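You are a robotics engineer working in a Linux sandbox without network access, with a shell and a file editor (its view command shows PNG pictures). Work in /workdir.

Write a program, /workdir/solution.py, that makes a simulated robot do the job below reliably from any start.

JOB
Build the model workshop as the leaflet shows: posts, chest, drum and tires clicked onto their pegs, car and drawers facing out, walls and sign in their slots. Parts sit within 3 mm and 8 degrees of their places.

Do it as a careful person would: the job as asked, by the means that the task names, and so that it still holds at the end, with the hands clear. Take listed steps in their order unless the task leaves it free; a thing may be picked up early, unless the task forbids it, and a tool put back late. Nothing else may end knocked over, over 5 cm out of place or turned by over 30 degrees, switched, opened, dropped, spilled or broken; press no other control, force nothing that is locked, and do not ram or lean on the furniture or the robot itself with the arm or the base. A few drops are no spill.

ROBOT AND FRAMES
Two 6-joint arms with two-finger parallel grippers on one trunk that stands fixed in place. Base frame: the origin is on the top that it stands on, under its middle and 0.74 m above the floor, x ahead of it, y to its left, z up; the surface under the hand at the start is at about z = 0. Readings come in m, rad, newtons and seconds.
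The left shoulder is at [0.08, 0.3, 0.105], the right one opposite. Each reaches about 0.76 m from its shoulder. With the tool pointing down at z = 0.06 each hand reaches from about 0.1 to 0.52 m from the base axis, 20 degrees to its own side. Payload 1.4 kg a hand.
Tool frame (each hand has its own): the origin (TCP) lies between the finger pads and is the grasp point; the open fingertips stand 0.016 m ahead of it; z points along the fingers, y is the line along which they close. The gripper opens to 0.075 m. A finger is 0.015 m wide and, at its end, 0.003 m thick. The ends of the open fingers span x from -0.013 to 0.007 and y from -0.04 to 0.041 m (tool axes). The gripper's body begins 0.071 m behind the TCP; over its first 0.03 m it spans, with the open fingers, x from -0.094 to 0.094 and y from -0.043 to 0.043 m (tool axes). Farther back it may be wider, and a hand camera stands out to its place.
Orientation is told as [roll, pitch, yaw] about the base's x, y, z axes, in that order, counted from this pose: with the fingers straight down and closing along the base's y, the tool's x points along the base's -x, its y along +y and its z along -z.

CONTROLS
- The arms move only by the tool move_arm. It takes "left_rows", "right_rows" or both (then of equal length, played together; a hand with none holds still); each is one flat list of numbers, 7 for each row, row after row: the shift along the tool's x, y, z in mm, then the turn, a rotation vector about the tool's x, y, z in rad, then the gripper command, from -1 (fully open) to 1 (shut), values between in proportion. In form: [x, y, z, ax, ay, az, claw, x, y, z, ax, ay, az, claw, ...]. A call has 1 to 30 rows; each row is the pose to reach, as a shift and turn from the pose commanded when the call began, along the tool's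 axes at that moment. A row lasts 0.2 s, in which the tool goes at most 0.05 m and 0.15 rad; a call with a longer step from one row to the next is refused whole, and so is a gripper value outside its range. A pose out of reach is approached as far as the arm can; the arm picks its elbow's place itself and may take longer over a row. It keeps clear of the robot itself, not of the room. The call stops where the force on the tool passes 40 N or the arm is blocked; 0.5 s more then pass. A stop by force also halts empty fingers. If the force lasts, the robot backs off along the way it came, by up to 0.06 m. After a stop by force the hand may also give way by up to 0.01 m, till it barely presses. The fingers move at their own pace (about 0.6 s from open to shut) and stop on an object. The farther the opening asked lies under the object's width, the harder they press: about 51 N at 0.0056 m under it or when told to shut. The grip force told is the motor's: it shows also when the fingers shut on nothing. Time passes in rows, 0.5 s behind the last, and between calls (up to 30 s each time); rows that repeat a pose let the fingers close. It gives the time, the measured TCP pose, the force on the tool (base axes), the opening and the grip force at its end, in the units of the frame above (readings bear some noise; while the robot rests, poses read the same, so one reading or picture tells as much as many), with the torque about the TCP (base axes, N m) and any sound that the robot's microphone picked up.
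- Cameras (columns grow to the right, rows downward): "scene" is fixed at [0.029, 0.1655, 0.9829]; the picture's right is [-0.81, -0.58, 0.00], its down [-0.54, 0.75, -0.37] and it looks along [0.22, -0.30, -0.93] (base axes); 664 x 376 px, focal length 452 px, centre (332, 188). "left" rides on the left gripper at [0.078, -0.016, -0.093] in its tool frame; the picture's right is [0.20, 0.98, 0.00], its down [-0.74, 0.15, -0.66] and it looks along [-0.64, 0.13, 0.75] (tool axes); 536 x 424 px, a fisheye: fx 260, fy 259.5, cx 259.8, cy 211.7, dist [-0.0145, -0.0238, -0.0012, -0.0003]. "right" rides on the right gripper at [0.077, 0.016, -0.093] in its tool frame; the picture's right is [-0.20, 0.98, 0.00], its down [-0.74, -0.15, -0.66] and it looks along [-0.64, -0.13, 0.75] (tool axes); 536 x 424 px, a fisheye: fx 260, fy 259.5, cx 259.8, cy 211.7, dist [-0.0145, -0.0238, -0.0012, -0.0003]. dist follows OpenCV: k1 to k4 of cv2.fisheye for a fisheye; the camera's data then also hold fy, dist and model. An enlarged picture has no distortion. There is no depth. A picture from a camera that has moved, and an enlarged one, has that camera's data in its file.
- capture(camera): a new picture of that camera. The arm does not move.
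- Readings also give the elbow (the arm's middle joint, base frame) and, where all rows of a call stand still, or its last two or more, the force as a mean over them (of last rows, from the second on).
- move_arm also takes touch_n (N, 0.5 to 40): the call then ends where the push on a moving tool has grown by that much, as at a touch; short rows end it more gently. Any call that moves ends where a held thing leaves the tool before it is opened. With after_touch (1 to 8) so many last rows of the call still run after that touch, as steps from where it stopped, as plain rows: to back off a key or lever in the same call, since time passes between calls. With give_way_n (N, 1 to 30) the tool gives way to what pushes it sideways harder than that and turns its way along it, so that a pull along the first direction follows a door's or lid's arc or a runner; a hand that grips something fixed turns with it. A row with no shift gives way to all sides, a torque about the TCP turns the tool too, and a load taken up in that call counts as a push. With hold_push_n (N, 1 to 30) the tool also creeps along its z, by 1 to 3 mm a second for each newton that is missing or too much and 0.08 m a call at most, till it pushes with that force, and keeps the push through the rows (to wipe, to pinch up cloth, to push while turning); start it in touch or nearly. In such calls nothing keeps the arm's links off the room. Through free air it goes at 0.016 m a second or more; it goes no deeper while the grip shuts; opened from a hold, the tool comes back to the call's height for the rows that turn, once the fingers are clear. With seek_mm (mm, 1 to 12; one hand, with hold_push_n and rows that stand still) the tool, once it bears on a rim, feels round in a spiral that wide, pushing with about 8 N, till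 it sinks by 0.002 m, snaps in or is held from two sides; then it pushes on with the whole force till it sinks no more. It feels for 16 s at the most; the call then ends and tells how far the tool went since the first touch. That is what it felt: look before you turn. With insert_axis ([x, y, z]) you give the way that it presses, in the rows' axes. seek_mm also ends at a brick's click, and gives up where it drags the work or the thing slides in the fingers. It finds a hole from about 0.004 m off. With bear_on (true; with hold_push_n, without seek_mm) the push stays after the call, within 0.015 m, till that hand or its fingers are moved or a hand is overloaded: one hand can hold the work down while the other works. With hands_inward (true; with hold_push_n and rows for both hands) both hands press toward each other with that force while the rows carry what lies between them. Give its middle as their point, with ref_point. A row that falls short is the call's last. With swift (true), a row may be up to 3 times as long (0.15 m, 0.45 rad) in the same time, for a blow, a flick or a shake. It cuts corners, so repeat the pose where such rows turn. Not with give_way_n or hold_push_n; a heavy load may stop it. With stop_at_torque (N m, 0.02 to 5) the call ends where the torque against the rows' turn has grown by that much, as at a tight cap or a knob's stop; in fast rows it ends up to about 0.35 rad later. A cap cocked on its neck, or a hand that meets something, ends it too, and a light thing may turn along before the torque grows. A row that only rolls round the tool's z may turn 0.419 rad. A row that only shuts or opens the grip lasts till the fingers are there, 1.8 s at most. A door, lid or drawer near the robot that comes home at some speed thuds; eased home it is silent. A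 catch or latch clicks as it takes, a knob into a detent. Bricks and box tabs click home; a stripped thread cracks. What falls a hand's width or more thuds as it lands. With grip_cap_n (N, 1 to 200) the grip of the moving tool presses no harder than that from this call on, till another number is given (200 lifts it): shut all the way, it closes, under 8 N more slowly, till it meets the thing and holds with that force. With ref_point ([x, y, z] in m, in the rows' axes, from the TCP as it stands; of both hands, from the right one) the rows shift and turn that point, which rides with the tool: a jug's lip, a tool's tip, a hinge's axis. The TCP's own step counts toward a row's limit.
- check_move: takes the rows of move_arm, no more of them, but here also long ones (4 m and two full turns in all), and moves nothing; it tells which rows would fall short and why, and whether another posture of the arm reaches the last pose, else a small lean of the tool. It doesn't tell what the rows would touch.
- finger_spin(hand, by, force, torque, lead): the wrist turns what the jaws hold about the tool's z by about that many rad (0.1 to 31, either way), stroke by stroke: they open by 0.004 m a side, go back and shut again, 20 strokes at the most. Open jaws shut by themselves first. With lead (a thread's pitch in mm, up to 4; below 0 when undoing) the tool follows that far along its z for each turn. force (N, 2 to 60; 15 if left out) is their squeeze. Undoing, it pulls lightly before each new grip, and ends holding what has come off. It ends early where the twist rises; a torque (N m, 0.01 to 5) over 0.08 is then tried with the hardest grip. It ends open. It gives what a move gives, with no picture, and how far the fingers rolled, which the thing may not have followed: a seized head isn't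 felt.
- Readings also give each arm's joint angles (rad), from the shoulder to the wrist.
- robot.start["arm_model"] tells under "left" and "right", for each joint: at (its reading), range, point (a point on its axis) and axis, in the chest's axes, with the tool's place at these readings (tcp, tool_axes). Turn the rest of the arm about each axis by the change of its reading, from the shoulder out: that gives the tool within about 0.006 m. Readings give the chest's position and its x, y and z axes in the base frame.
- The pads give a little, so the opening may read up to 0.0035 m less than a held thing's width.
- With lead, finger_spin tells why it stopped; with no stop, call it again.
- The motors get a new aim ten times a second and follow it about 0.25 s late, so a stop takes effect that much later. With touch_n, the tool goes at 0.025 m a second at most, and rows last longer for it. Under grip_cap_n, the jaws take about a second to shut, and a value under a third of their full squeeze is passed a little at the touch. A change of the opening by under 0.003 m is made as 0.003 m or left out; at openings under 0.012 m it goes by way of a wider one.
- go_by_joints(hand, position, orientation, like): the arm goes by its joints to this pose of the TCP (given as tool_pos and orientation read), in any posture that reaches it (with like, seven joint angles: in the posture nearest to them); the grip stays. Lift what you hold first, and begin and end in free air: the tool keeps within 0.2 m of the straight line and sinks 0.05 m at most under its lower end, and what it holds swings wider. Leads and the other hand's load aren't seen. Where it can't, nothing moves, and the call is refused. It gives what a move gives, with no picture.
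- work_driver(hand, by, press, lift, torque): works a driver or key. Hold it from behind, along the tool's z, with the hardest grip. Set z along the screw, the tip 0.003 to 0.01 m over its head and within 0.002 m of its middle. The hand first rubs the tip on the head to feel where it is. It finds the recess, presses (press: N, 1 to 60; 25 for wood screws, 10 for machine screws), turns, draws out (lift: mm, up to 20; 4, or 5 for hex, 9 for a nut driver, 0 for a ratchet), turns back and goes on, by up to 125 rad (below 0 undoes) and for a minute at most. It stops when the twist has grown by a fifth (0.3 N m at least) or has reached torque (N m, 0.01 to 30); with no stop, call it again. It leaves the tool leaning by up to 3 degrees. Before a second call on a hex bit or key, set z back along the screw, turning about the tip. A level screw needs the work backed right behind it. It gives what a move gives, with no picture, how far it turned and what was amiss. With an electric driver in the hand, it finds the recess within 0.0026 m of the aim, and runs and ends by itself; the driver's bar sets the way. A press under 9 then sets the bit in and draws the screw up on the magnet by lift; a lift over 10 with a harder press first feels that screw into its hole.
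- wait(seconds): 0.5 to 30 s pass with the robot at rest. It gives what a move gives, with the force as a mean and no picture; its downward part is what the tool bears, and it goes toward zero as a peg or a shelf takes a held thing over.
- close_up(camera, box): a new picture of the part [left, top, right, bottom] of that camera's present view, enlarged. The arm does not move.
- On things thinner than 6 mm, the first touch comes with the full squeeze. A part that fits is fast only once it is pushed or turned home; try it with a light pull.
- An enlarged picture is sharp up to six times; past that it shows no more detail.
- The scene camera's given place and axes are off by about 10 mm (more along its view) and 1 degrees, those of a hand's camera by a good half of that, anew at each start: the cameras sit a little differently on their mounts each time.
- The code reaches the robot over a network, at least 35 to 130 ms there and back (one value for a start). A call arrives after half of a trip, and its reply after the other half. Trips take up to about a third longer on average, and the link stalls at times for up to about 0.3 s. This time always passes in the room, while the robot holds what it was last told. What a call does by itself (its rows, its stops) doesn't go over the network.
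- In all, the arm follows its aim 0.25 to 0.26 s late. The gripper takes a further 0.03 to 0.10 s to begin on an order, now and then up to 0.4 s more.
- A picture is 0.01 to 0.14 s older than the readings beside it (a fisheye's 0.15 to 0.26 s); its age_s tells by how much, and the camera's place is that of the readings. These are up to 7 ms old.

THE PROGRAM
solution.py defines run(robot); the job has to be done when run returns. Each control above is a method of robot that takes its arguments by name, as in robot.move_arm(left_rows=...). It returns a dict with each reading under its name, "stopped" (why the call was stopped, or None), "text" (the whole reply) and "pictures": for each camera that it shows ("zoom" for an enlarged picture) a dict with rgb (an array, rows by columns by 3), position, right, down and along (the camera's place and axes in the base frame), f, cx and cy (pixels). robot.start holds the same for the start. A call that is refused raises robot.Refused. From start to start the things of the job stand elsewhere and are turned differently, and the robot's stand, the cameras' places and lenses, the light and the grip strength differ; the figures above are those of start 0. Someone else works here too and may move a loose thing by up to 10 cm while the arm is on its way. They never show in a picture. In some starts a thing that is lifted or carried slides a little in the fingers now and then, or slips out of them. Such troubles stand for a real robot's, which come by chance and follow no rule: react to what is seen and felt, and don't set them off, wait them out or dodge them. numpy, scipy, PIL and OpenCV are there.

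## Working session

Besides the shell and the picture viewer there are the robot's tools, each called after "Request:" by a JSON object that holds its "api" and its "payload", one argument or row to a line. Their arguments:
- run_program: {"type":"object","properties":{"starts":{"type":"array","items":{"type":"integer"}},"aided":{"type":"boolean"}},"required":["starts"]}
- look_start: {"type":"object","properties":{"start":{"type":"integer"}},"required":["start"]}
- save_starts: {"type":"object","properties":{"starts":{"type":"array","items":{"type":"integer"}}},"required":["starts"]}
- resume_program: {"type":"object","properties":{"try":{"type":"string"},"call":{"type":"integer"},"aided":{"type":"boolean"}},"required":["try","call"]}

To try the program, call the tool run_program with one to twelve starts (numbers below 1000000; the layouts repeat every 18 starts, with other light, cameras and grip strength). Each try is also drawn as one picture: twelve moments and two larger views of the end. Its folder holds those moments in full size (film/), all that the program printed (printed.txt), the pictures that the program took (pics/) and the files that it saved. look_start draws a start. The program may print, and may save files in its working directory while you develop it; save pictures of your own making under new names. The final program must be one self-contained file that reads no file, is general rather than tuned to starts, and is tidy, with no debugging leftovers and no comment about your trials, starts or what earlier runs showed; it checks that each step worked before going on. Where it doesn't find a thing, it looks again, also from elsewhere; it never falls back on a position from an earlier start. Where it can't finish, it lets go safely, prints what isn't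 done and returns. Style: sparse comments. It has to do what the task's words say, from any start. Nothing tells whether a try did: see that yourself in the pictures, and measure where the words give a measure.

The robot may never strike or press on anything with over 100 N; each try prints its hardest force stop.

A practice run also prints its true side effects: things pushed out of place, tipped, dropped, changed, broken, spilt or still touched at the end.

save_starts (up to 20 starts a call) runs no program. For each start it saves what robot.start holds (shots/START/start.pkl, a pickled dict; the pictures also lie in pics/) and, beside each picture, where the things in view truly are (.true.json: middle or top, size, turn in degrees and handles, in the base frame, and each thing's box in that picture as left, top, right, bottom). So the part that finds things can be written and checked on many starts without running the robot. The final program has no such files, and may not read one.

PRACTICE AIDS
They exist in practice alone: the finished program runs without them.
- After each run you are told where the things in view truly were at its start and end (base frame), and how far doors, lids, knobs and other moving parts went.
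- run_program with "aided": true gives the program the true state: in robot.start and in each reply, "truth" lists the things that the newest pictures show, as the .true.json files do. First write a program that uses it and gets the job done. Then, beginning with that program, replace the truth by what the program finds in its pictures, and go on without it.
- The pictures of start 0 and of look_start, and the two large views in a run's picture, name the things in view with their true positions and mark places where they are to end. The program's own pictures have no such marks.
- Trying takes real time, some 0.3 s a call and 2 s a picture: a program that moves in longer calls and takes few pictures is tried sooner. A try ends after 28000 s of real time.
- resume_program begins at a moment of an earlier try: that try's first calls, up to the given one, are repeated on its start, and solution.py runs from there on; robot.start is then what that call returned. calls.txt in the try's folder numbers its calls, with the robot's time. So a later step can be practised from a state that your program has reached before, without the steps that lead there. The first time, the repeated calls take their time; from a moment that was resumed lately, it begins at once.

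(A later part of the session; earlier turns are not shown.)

```bash
cd /workdir && cat src/i_find.py
```

```text
# ---------------------------------------------------------------- finding the parts

SURVEY = np.array([(0.36, 0.26), (0.32, 0.38), (0.22, 0.15), (0.22, -0.06), (0.42, -0.04), (0.42, -0.3), (0.24, -0.3)])
RACK_SHAPE = Shape([box(70, (-157, 22), (0, 15.5))])
# All that a wall may hide as it leans in its slot.
SWAYS = {kind: Shape([Solid(np.vstack(kind.shape.points @ about(0, np.multiply(BOTH, 5 * DEG))) / MM)]) for kind in WALLS}


def apart(kind, A, B):
    """The distance and the angle between two poses of a part, given its symmetry."""
    traces = ((A @ kind.turns)[:, :3, :3] * B[:3, :3]).sum((1, 2))
    angle = np.arccos(np.clip((traces.max() - 1) / 2 if kind.order else A[:3, 2] @ B[:3, 2], -1, 1))
    return norm(apply(A, kind.shape.centre) - apply(B, kind.shape.centre)), angle


def guesses(kind, view, spot, level, count=10):
    """Distinct resting poses near the spot whose outline covers the most of the part's colour."""
    cover = cv2.resize(view.cue(kind.colour) - 0.3, None, fx=0.25, fy=0.25, interpolation=cv2.INTER_AREA)
    reach = int((0.01 + 0.25 * kind.shape.radius) * view.f[0] / norm(spot - view.eye) / 4) + 1
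    padded, rated = np.pad(cover, reach), []
    painted = [s for s in kind.shape.solids if s.colour == kind.colour] or kind.shape.solids
    for rest in kind.rests:
        for yaw in np.arange(0, 360, 10 if kind.order or abs(rest[2, 2]) < 0.9 else 360) * DEG:
            T, outline = kind.resting(about(2, yaw) @ rest, spot, level), np.zeros_like(cover)
            for s in painted:
                cv2.fillConvexPoly(outline, cv2.convexHull(np.int32(view.project(apply(T, s.points)) * 4 - 8)), 1, shift=4)
            _, merit, _, at = cv2.minMaxLoc(cv2.matchTemplate(padded, outline, cv2.TM_CCORR))
            middle = apply(T, kind.shape.centre)
            moved = view.on_level(view.project(middle) + 4 * (np.array(at) - reach), middle[2])
            rated.append((merit, shift(*(moved - middle)) @ T))
    kept = []
    for _, T in sorted(rated, key=lambda r: -r[0]):
        if len(kept) < count and all(apart(kind, T, other)[1] > 40 * DEG for other in kept):
            kept.append(T)
    return kept


def flips(kind, T):
    """The other ways in which the part could lie with much the same outline."""
    centre, steady = shift(*kind.shape.centre), kind.levelled(T)[2] @ T[2, :3]
    turned = [T @ centre @ turn(axis * np.pi) @ inv(centre) for axis in np.eye(3)]
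    return [F for F in turned if apart(kind, T, F)[1] > 1 and kind.levelled(F)[2] @ F[2, :3] > steady - 0.1]


def in_sight(view, P, screens):
    return np.all([view.shows(view.project(P))] + [s.entry(T, view.eye, P - view.eye, grow) > 1 for s, T, grow in screens], 0)


def colour_share(kind, T, view, screens):
    """How much of what would be seen of the part has its colour."""
    P = apply(T, np.random.default_rng(0).uniform(kind.shape.lo, kind.shape.hi, (400, 3)))
    seen = in_sight(view, P, screens) & np.isfinite(kind.shape.entry(T, view.eye, P - view.eye))
    return view.read(kind.colour, view.project(P))[seen].sum() / (seen.sum() + 5)


def face_points(view, T, x, z, depth):
    """A grid (mm) on the broad face that is turned to the camera, and how squarely that is seen."""
    eye = apply(inv(T), view.eye)
    x, z = np.meshgrid(x, z)
    return apply(T, np.stack([x, 0 * x - depth, z], -1) * np.sign([-eye[1], -eye[1], 1]) * MM), abs(unit(eye)[1])


def lettering(view, T):
    """Evidence for or against the sign's lettering at this pose."""
    P, square = face_points(view, T, np.arange(-93.25, 91, 0.5), np.arange(27.25, 1.5, -0.5), 2.3)
    face = view.read("any", view.project(P))[..., 0]
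    model = cv2.GaussianBlur(cv2.resize(LETTERING, None, fx=3, fy=4, interpolation=cv2.INTER_NEAREST), (0, 0), 1.2)
    thirds = [cv2.matchTemplate(face[:, k:k + 139], model[:, k:k + 115], cv2.TM_CCOEFF_NORMED).max() for k in (0, 115, 230)]
    return 300 * (np.median(thirds) - 0.42) * (square > 0.25)


def drawers(view, T, screens):
    """Evidence against the chest's drawers being on the side where this pose has them."""
    P, square = face_points(view, T, np.arange(-11, 12), np.arange(8.4, 24.4, 0.2), 8)
    clear = in_sight(view, P.reshape(-1, 3), screens).reshape(P.shape[:2]).all(0)
    if square < 0.25 or clear.sum() < 6:
        return 0
    profile = np.median(view.read("any", view.project(P))[:, clear, 1], 1)
    stripes = np.percentile(np.abs(profile - gaussian_filter1d(profile, 5, mode="nearest")), 60)
    return -90 * (ramp(stripes, 0.012, 0.035) if apply(inv(T), view.eye)[1] > 0 else ramp(stripes, 0.008, 0.004))


def end_face(kind, view, T, screens):
    """Evidence against a round part lying this way round: its underside has a hole, and the tires' top a pale hub."""
    eye = apply(inv(T), view.eye)
    z = kind.shape.hi[2] * (eye[2] > 0)
    rings = [apply(T, np.vstack([ring(r * MM, z, n=16) for r in radii])) for radii in ((0.8, 1.6), (5.8, 6.8))]
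    if abs(unit(eye - z * EZ)[2]) < 0.5 or not in_sight(view, np.vstack(rings), screens).all():
        return 0
    inner, outer = (np.log(np.median(view.read("hsv", view.project(P))[:, 2]) + 0.03) for P in rings)
    holed = ramp(inner - outer, *((0.6, 0.2) if kind is TIRES else (-0.05, -0.3)))
    return -60 * max(2 * holed - 1 if z else 1 - 2 * holed, 0)


def bareness(view, T, screens):
    """Evidence against tires at this pose, if the mat's lines run on through their outline."""
    P = apply(T, np.random.default_rng(0).uniform((-5, -5, 3), (5, 5, 19), (1500, 3)) * MM)
    uv = view.project(P)
    lines = (view.read("sooty", uv) - view.read("dark", uv))[in_sight(view, P, screens)]
    return -60 * ramp(np.mean(lines > 0.04), 0.04, 0.1) if len(lines) else 0


def tire_marks(view, uv, pixel):
    """How much each cell of a level grid looks like an evenly dark ring, with a pale hub or without."""
    light = cv2.GaussianBlur(np.log(view.read("hsv", uv)[..., 2] + 0.03), (0, 0), 0.8)

    def around(r):
        return np.sort([np.roll(light, np.int32(np.rint(p[:2])), (0, 1)) for p in ring(r / pixel, 0, n=8)], 0)
    rubber = around(7 * MM)[5:].mean(0)
    dark = ramp(around(0.017)[2:5].mean(0) - rubber, -0.3, 0.25)
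    grey = view.read("hsv", uv)[..., 1] < 0.55
    return cv2.dilate(np.float32(dark * (0.25 * dark ** 2 + ramp(light - rubber, 0.05, 0.3)) * grey), disc(9))


def patches(kind, views, screens, blocks):
    """The places in reach where the views show the part's colour, the most striking first."""
    pixel, size = 1.5 * MM, min(0.55 * kind.shape.radius, 0.025)
    total = count = 0
    if not views:
        return []
    for view in views:
        P, uv, shown = flatten(view, (0.3, -0.06), 0.46, 0.023 if kind is TIRES else 0.014, pixel)
        shown &= (unit(view.eye - P)[..., 2] > 0.5) & (np.abs(P[..., 0] - 0.33) < 0.28)
        cue = (tire_marks(view, uv, pixel) if kind is TIRES else view.read(kind.colour, uv)) * shown
        at = np.nonzero(cue > 0.1)
        D = P[at] - view.eye
        only = {} if kind is SIGN else {DECK.shape: kind.colour}  # a part may lie on the deck
        free = np.all([s.entry(T, view.eye, D, 4 * grow, only.get(s)) > 1.06 for s, T, grow in screens(view)], 0)
        line = view.eye + D[:, None] * np.linspace(0.56, 1.06, 6)[:, None]
        free &= least_gap(line, np.zeros(6), blocks, -1) > 4 * MM if len(D) else True
        cue[at] *= free
        cue *= cue > 0.1
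        shown[at] &= free
        total, count = total + cue, count + shown
    cue = np.float32(total / (count + 0.5))
    merit = cv2.GaussianBlur(cue, (0, 0), 0.5 * size / pixel) - cv2.GaussianBlur(cue, (0, 0), 1.5 * size / pixel)
    tops = np.nonzero((merit == cv2.dilate(merit, np.ones((21, 21), np.uint8))) & (merit > 0.02))
    spots = []
    for p in P[tops][np.argsort(-merit[tops])][:6]:
        for _ in range(3):
            weight = cue ** 2 * (norm(P - p) < kind.shape.radius)
            p = np.tensordot(weight, P, 2) / weight.sum()
        if all(norm(p - other) > 0.02 for other in spots):
            spots.append(p)
    return spots


def sign_guesses(views):
    """Places and headings of the sign, from pairs of pale end caps with a navy line between them; the best first."""
    pixel, found = 1.5 * MM, []
    for view in views:
        P, uv, shown = flatten(view, view.eye, 0.3, 0.03, pixel)
        pale = np.sqrt(view.read("smooth", uv).min(-1))
        spots = cv2.GaussianBlur(cv2.morphologyEx(pale, cv2.MORPH_TOPHAT, disc(11)), (0, 0), 1.3)
        spots *= cv2.erode(np.uint8(shown), disc(11))
        tops = (spots == cv2.dilate(spots, disc(9))) & (spots > 0.06)
        caps, strength = P[tops], ramp(spots[tops], 0, 0.15)
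        for i, j in np.argwhere(np.triu(np.abs(cdist(caps, caps) - 0.238) < 7 * MM)):
            line, across = np.linspace(caps[i], caps[j], 50)[3:-3], unit(np.cross(caps[j] - caps[i], EZ))
            rgb = view.read("smooth", view.project(line + np.array([-20, -2.5, 0, 2.5, 20])[:, None, None] * MM * across))
            navy = (rgb[..., 2] - rgb[..., 0]) / (rgb[..., 2] + rgb[..., 0] + 0.1)
            on, beside = navy[1:4].max(0), navy[::4].max(0)
            merit = (ramp(on - beside, 0, 0.08) * ramp(on, -0.1, 0)).mean() * min(strength[i], strength[j])
            found.append((merit, pose(about(2, heading(caps[j] - caps[i])), line.mean(0))))
    kept = []
    for merit, T in sorted(found, key=lambda f: -f[0]):
        if merit > 0.3 and all(norm(T[:3, 3] - other[:3, 3]) > 0.015 for other in kept):
            kept.append(T)
    return kept[:2]


def wall_guesses(kind, views, screens, level, last, reach):
    """Poses around the last known one, upright, leaning or flat, that cover the bricks which are not another wall's."""
    rng, centre, covers, n = np.random.default_rng(0), shift(*kind.shape.centre), [], 30000
    for view in views:
        uv = np.stack(np.meshgrid(*[np.arange(1.5, size, 3) for size in view.size]), -1)
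        free = in_sight(view, view.eye + view.rays(uv.reshape(-1, 2)), screens(view)).reshape(uv.shape[:2])
        covers.append(np.pad(cv2.GaussianBlur((view.read("brick", uv) - 0.35) * free, (0, 0), 0.8), 1))

    def merit(T, stride=1):
        P, total = apply_all(T, BRICKS[kind][::stride]), np.zeros(len(T))
        for view, cover in zip(views, covers):
            u, v = np.clip(np.int32(view.project(P) / 3 + 1), 0, np.array(cover.shape[::-1]) - 1).T
            sight = view.eye - P.mean(1)
            total += cover[v, u].mean(0) * np.abs((sight * T[:, :3, 1]).sum(1)) * 0.06 / norm(sight) ** 3
        return total

    d = rng.normal(size=(3, n)) * rng.uniform(0.1, 1, n)
    P, R = last[:3, 3] + reach * d.T, about(2, heading(last[:, 0]) + 6 * reach * d[2])
    T = kind.resting(R @ about(0, rng.uniform(-1.7, 1.7, n)), P, level(P) - rng.uniform(0, 0.01, n))
    T = T[np.argsort(-merit(T, 2))[:60]]
    for step in np.geomspace(0.8, 0.1, 14):
        d = rng.normal(size=(6, len(T), 24)) * step * (np.arange(24) > 0)
        R = about(0, 0.3 * d[0]) @ about(1, 0.03 * d[1]) @ about(2, 0.1 * d[2])
        tried = T[:, None] @ centre @ pose(R, 0.012 * np.moveaxis(d[3:], 0, -1)) @ inv(centre)
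        T = tried[np.arange(len(T)), merit(tried.reshape(-1, 4, 4)).reshape(len(T), -1).argmax(1)]
    merits, kept = merit(T), []
    LOG("bricks", np.sort(merits)[::-10])
    for k in np.argsort(-merits):
        if merits[k] > max(0.7 * merits.max(), 0.03) and all(norm(T[k, :3, 3] - other[:3, 3]) > 8 * MM for other in kept):
            kept.append(T[k])
    return kept[:4]


def rack_guess(view):
    """The place of the long wall, from the pale tops of the two side walls beside it."""
    pixel = 1.5 * MM
    P, uv, shown = flatten(view, view.on_level(view.c - [0, 70], WALL_TOP), 0.22, WALL_TOP, pixel)
    pale = np.sqrt(view.read("smooth", uv).min(-1))
    ridge = np.clip(pale - np.maximum(np.roll(pale, 4, 0), np.roll(pale, -4, 0)), -0.05, 0.12) * shown
    x, y = np.meshgrid(*[np.arange(-52, 53) * pixel] * 2)
    found = []
    for yaw in np.arange(-30, 31, 1.5) * DEG:
        along, across = x * np.cos(yaw) + y * np.sin(yaw), y * np.cos(yaw) - x * np.sin(yaw)
        lines = (np.abs(along) < 0.068) * ramp(np.abs(np.abs(across) - 0.0225), 4 * MM, MM)
        merit = cv2.filter2D(np.float32(ridge), -1, np.float32(lines))
        at = np.unravel_index(merit.argmax(), merit.shape)
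        found.append((merit[at], pose(about(2, yaw), P[at] * [1, 1, 0]) @ shift(0, 0.0675, 0)))
    return max(found, key=lambda f: f[0])[1]


def finger_marks(opening):
    line = np.array([(6.5, 23, -48), (6.5, 14.4, -28), (6.5, 6.7, -8), (6.3, 2.9, 16), (6.3, 0.1, 16), (-5.1, 0.1, 16),
                     (-27.8, 0.1, -13)]) * MM + [0, opening / 2, 0]
    marks = []
    for s in BOTH:
        P = line * [1, s, 1]
        marks += [(a, b, away, unit(0.6 * EX - EZ), "dark", 1.0)
                  for a, b, away in zip(P, P[1:], [s * EY] * 3 + [EZ, EZ, unit(EZ - EX)])]
    return Shape([box(1, 1, (-300, -299))], marks)


class Finder(Cell):
    def known(self, thing=None):
        others = [t for t in self.things if t not in (thing, self.slab) and not t.astray]
        sways = SWAYS if thing is self.slab else {}
        shapes = [(t.parent is thing and sways.get(t.kind) or t.kind.shape, t.T, MM) for t in others]
        return shapes + ([] if self.rack is None else [(RACK_SHAPE, self.rack, 0)])

    def screens(self, view, thing):
        other = self.other(view.arm)
        return hand_screens(view) + hand_shapes(other.T, other.width, 3 * MM) + self.known(thing)

    def refit(self, kind, T, cov, view, thing=None, mm=4, mean=None, starts=()):
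        """Fits a part that is about this many mm off in the picture."""
        mean, screens = T if mean is None else mean, self.screens(view, thing)
        pixels = MM * view.scale(kind.shape, T)
        reach = [r for r in (3 * pixels, 1.2 * pixels) if r > 9] + [8, 4]
        starts = [T, *starts] + sweep(kind.shape, T, cov, view, screens, 2.5 * mm * pixels)
        return likeliest([fit(kind.shape, start, cov, [view], screens, reach, mean) for start in starts], mean, cov)

    def fit_resting(self, kind, T, view, thing=None, mm=4):
        middle, mean = apply(T, kind.shape.centre), self.grounded(kind, T)
        uneven = not self.even(middle, kind.shape.radius, kind)
        tilt = (3.5 if kind is POST and mean[2, 2] < 0.5 else 1.0) + uneven * 0.08 / kind.shape.radius
        cov = about_point(spread((mm, mm, 1.5 + uneven), (tilt, tilt, mm if kind in PLATES else 2 * mm)), mean, middle)
        return self.refit(kind, mean, cov, view, thing, mm)

    def fit_wall(self, kind, T, view, thing=None, mm=4):
        cov = about_point(spread((2.5, 1.5, 2), (3, 1.5, 1)), T, T[:3, 3], T[:3, :3]) * (mm / 2) ** 2
        return likeliest([self.refit(kind, T @ turn(EX * lean * DEG), cov, view, thing, mm, T) for lean in (0, -5, 5)], T, cov)

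    def judge(self, kind, T, view):
        """Fits a resting part, and counts the look of its faces toward the evidence."""
        found, screens = (self.fit_wall if kind in WALLS else self.fit_resting)(kind, T, view), self.screens(view, None)
        if kind is SIGN:
            found.evidence = 0.15 * found.evidence + lettering(view, found.T)
        elif kind is CHEST:
            found.evidence += drawers(view, found.T, screens)
        elif kind is TIRES:
            found.evidence += bareness(view, found.T, screens)
        if kind in (DRUM, TIRES):
            found.evidence += end_face(kind, view, found.T, screens)
        return found

    def zoom(self, arm, middle, size):
        return arm.view(middle + np.vstack([np.eye(3), -np.eye(3)]) * size)

    def visit(self, target, distance, cost, arm=None, owner=None):
        """Brings a camera to the cheapest free view of the target, and returns its arm.

        cost takes the directions from the target."""
        arm = arm or self.arms[int(target[1] < 0.08)]
        for arm in (arm, self.other(arm)):
            self.park(self.other(arm))
            if not arm.held and arm.gaps(arm.q[None], OPEN)[0] > 0.012:
                arm.opening = OPEN
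            Q = arm.vantages(target, distance, lambda E, Q: cost(unit(E[:, :3, 3] - target)) + 0.05 * arm.effort(Q),
                             3, 0.018, owner)
            if arm.reach_any(Q):
                return arm
        return None

    def survey(self, places, slant=0.0):
        """Wide views of these places from above, each aslant from another side."""
        views, first = [], self.rng.uniform(0, 2 * np.pi)
        for k, xy in enumerate(places):
            way = about(2, first + 0.4 * np.pi * k) @ unit(EZ + 1.25 * slant * EX)
            arm = self.visit(np.r_[xy, 0.04], (0.24, 0.31), lambda d: -3 * d @ way)
            if arm:
                views.append(arm.view())
        return views

    def sight_slab(self, arm):
        """Adds the slab, as seen from where the arm is, to the calibration."""
        known = self.calibration.slab
        view = arm.view(None if known is None else apply(known, SLAB.shape.points))
        found = Fit(None)
        if known is not None:
            doubt = self.calibration.doubt(arm, arm.q[None])[0] + spread(3, 0.5)
            found = fit(SLAB.shape, known, doubt, [view], hand_screens(view, 5 * MM), (30, 15, 5, 3))
        if found.share < 0.7:
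            view = view if known is None else arm.view()
            found = self.seek_slab(view)
        if found.share < 0.7 or found.count < 100:
            return False
        self.calibration.add_slab(view, found)
        return True

    def calibrate(self, arm, count):
        """Looks at the slab from the poses that tell most about the arm."""
        self.park(self.other(arm))
        cal, seen = self.calibration, 0
        for attempt in range(count + 8):
            if cal.slab is None:
                middle = np.array([0.3, 0.02, 0]) + min(attempt, 2) * self.rng.uniform(-0.04, 0.04, 3) * [1, 1, 0]
                Q = arm.vantages(middle, (0.25, 0.32), lambda E, Q: self.rng.random(len(Q)) * attempt * 0.1 + norm(E[:, :2, 3] - middle[:2]))
            else:
                def cost(E, Q):
                    low = unit(E[:, :3, 3] - cal.slab[:3, 3])[:, 2] < 0.6
                    return 0.8 * arm.effort(Q) + 20 * low - np.linalg.slogdet(cal.doubt(arm, Q))[1] + 20 * (arm.effort(Q) < 0.3)
                Q = arm.vantages(cal.slab[:3, 3], (0.17, 0.33), cost)
            if len(Q):
                arm.travel(Q[0])
                seen += self.sight_slab(arm)
            if seen == count:
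                return
        if seen < 3:
            raise Trouble("the slab was not found")

    def sight_fingers(self, arm):
        """Ties the camera to the fingertips, seen against the slab."""
        arm.opening = OPEN
        self.park(self.other(arm))
        over = apply(self.slab.T, 0.045 * EZ)
        for q in arm.vantages(self.slab.T[:3, 3], (0.15, 0.19), lambda E, Q: norm(arm.forward(Q)[:, :3, 3] - over), 3, 0.012):
            arm.travel(q)
            view = arm.view(apply(arm.T, [[0, -0.06, -0.02], [0, 0.06, -0.02], [0, 0, 0.03]]))
            view.T = arm.mount
            found = fit(finger_marks(view.width), np.eye(4), spread(3, 0.6), [view], (), (30, 15, 6, 3))
            SHOW(view, found, "fingers", dd(delta(np.eye(4), found.T)))
            if found.share > 0.7:
                return self.calibration.add_fingers(arm, inv(found.T) @ arm.mount)

    def fit_slab(self, view):
        T = self.slab.T
        mean = pose(about(2, heading(T[:, 0])), (*T[:2, 3], SLAB_TOP))
        starts = [mean @ shift(x, 0, 0) for x in np.linspace(-STRIPE, STRIPE, 7) * MM]  # its stripes are easily mixed up
        found = self.refit(SLAB, T, spread((3, 3, 2), (0.5, 0.5, 1.5)), view, self.slab, 6, mean, starts)
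        SHOW(view, found, "slab", dd(delta(T, found.T)))
        return found

    def check_slab(self, arm, near=None):
        """Renews the slab's pose from where the arm is, if it can; it looks closely at the place `near`."""
        whole = apply(self.slab.T, SLAB.shape.points)
        close = [] if near is None else [near + np.vstack([np.eye(3), -np.eye(3)]) * 0.075]
        fits = []
        for points in close + [whole, None]:
            fits.append(self.fit_slab(arm.view(points)))
            if fits[-1].count > 90 and fits[-1].share > (0.5 if points is None else 0.65):
                self.slab.put(fits[-1].T)
                return True
        found = max(fits, key=lambda f: f.evidence)
        if found.evidence > 10 and norm(found.T[:3, 3] - self.slab.T[:3, 3]) < 3 * MM:
            self.slab.put(found.T)
            return True
        return False

    def watch_slab(self, arm, place):
        """Before the hand goes down near the slab, makes sure that it is not plainly somewhere else."""
        if self.slab.blocks()[0].gap(place) < 0.1 and self.fit_slab(arm.view()).evidence < -70:
            self.lose(self.slab)

    def find_slab(self):
        for slant in (0, 0.2, 0.3, 0.4):
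            for view in self.survey([self.slab.T[:2, 3] + self.rng.normal(size=2) * 0.15 * slant], slant):
                found = self.fit_slab(view)
                if found.share < 0.7:
                    found = max(found, self.seek_slab(view), key=lambda f: f.evidence)
                if found.share > 0.55 and found.count > 100:
                    self.slab.astray = False
                    return self.slab.put(found.T)
        raise Trouble("the slab was not found")

    def seek_slab(self, view):
        """Looks for the slab all over the view; what stands on it goes with it."""
        fits = []
        for T in slab_guesses(view):
            riders = [(t.kind.shape, T @ t.local, 2 * MM) for t in self.things if t.parent and t.parent is self.slab]
            screens = hand_screens(view, 5 * MM) + riders
            fits.append(fit(SLAB.shape, T, spread((12, 12, 10), 3), [view], screens, (30, 20, 10, 5, 3)))
        return max(fits, key=lambda f: f.share * (f.count > 100))

    def first_fits(self, kind, spot, starts, view):
        starts = list(starts) + (guesses(kind, view, spot, self.level(spot, kind)) if kind.colour else [])
        if kind is TIRES:
            starts.append(kind.resting(UPRIGHT, spot, self.level(spot)))
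        fits = [self.judge(kind, T, view) for T in starts]
        if kind not in (TIRES, *PLATES):
            fits = [f for f in fits if colour_share(kind, f.T, view, self.screens(view, None)) > 0.15]
        return fits if any(f.share > 0.35 for f in fits) else []

    def identify(self, kind, spot, starts=(), looks=1):
        """How a part near the spot lies, from as many views as it takes to tell; None if it is not there."""
        size, distance = kind.shape.radius + 0.012, (0.2, 0.28) if kind in PLATES else (0.14, 0.22)
        arm, seen, fits = None, [], []

        def first_cost(d):
            novel = cdist(d, seen).min(1) if seen else 0
            if kind in PLATES:
                return 3 * np.abs(d[:, 2] - 0.75) - sum(np.abs(d @ T[:3, 1]) for T in starts[:1]) - novel
            return 2 * np.abs(d[:, 2] - (0.85 if kind is CHEST else 1)) - novel
        while not fits:
            arm = len(seen) < looks and self.visit(spot, distance if kind in PLATES else (0.18, 0.25), first_cost, arm)
            if not arm:
                return None
            view = self.zoom(arm, spot, size)
            seen.append(unit(view.eye - spot))
            fits = self.first_fits(kind, spot, starts, view)
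            SHOW(view, Fit(None), "none " + kind.name, spot) if not fits else None
        fits += [self.judge(kind, T, view) for T in flips(kind, max(fits, key=lambda f: f.evidence).T)]
        SHOW(view, max(fits, key=lambda f: f.evidence), "first " + kind.name, sorted(round(f.evidence) for f in fits)[-4:])
        rivals = [[f.evidence + 15 * any(apart(kind, f.T, T)[1] < 0.3 for T in starts[:kind not in PLATES]), f.T] for f in fits]
        for _ in range(4):
            rivals.sort(key=lambda r: -r[0])
            lead, T = rivals[0]
            rivals = rivals[:1] + [r for r in rivals if r[0] > lead - 40 and apart(kind, r[1], T)[1] > 0.5]
            if len(rivals) == 1 and lead > 25 or lead < -20:
                break
            middle = apply(T, kind.shape.centre)
            telling = T[:3, 1 if kind in PLATES or kind is CHEST and T[2, 2] > 0.5 else 2]

            def cost(d):
                return 4 * np.maximum(0.6 - d[:, 2], 0) - cdist(d, seen).min(1) - 0.5 * np.abs(d @ telling)
            arm = self.visit(middle, distance, cost, arm)
            if arm is None:
                break
            view = self.zoom(arm, middle, size)
            seen.append(unit(view.eye - middle))
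            for rival in rivals[::-1]:
                found = self.judge(kind, rival[1], view)
                rival[:] = rival[0] + found.evidence, found.T if found.share > 0.45 else rival[1]
            SHOW(view, found, "more " + kind.name, [round(r[0]) for r in rivals])
        lead, T = max(rivals, key=lambda r: r[0])
        LOG("identified", kind.name, round(lead), apply(T, kind.shape.centre), T[2, :3], T[:3, 0])
        return T if lead > 25 else None

    def find_rack(self, views):
        """Adds the rack, with the furniture that stands by it, if the views show its walls."""
        def fits(view):
            W = rack_guess(view)
            walls = [(kind, W @ slot) for kind, slot in zip((LONG_WALL, SIDE_WALL, SIDE_WALL), RACK_SLOTS)]
            return [fit(kind.shape, T, spread((5, 3, 2), (1, 0.5, 1.5)), [view],
                        hand_screens(view) + [(k.shape, F, MM) for k, F in walls if F is not T] + [(RACK_SHAPE, W, 0)],
                        (10, 6, 3)) for kind, T in walls]
        found = max(map(fits, views), key=lambda walls: sum(f.evidence for f in walls), default=[])
        LOG("rack", [(round(f.share, 2), round(f.count), f.T[:3, 3]) for f in found])
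        if sum(f.evidence for f in found) < 40:
            return False
        places = [f.T @ inv(slot) for f, slot in zip(found, RACK_SLOTS)]
        middle, way = np.median([T[:3, 3] for T in places], 0), np.median([T[:3, 0] for T in places], 0)
        self.rack = pose(about(2, heading(way)), middle * [1, 1, 0])
        self.fixed = furniture(self.rack)
        return True

    def leads(self, thing, views, tried):
        """The spots at which the views suggest looking for a part, each with the poses that it may have there."""
        kind = thing.kind
        if kind in WALLS:
            walls = [(t.kind.shape, t.T, 2 * MM) for t in self.things if t.kind in WALLS and not t.astray]
            last = self.rack if thing.local is None else thing.T
            starts = wall_guesses(kind, views, lambda v: hand_screens(v, 4 * MM) + walls, self.level, last, 0.08 + 0.06 * len(tried))
            return [(apply(T, kind.shape.centre), starts) for T in starts[:1]]
        spots = patches(kind, views, lambda v: hand_screens(v) + self.known(), STANDS + self.fixed[kind is SIGN:])
        LOG("spots", kind.name, np.round(spots, 3).tolist())
        signs = [(T[:3, 3] - 0.012 * EZ, [T @ pose(R) for R in (UPRIGHT, ON_FACE, ON_BACK)])
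                 for T in sign_guesses(views if kind is SIGN else [])]
        return signs + [(p, []) for p in spots if sum(norm(p - other) < 0.015 for other in tried) < 2][:4]

    def find(self, thing, views=()):
        """Looks where the part should be, around there, and then all over the table. If it is gone, it is struck off."""
        kind, T, tried = thing.kind, None, []
        if thing.local is not None and (views or kind not in WALLS):
            T = self.identify(kind, thing.middle, [thing.T])
        for slant in (0, 0.1, 0.3, 0.5):
            if T is not None:
                break
            if kind in WALLS and slant < 0.2 and thing.local is not None:
                views = self.survey([thing.middle[:2]] * 5, 0.8 - slant)
            elif slant or not views:
                views = self.survey(SURVEY if slant or thing.local is None else [thing.middle[:2]], slant)
            for k, (spot, starts) in enumerate(self.leads(thing, views, tried)):
                if T is None:
                    T = self.identify(kind, spot, starts, 1 if k else 2)
                    tried.append(spot)
        if T is None:
            print(f"a {kind.name} was not found")
            return self.things.remove(thing)
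        thing.put(T)
        thing.astray = False
```

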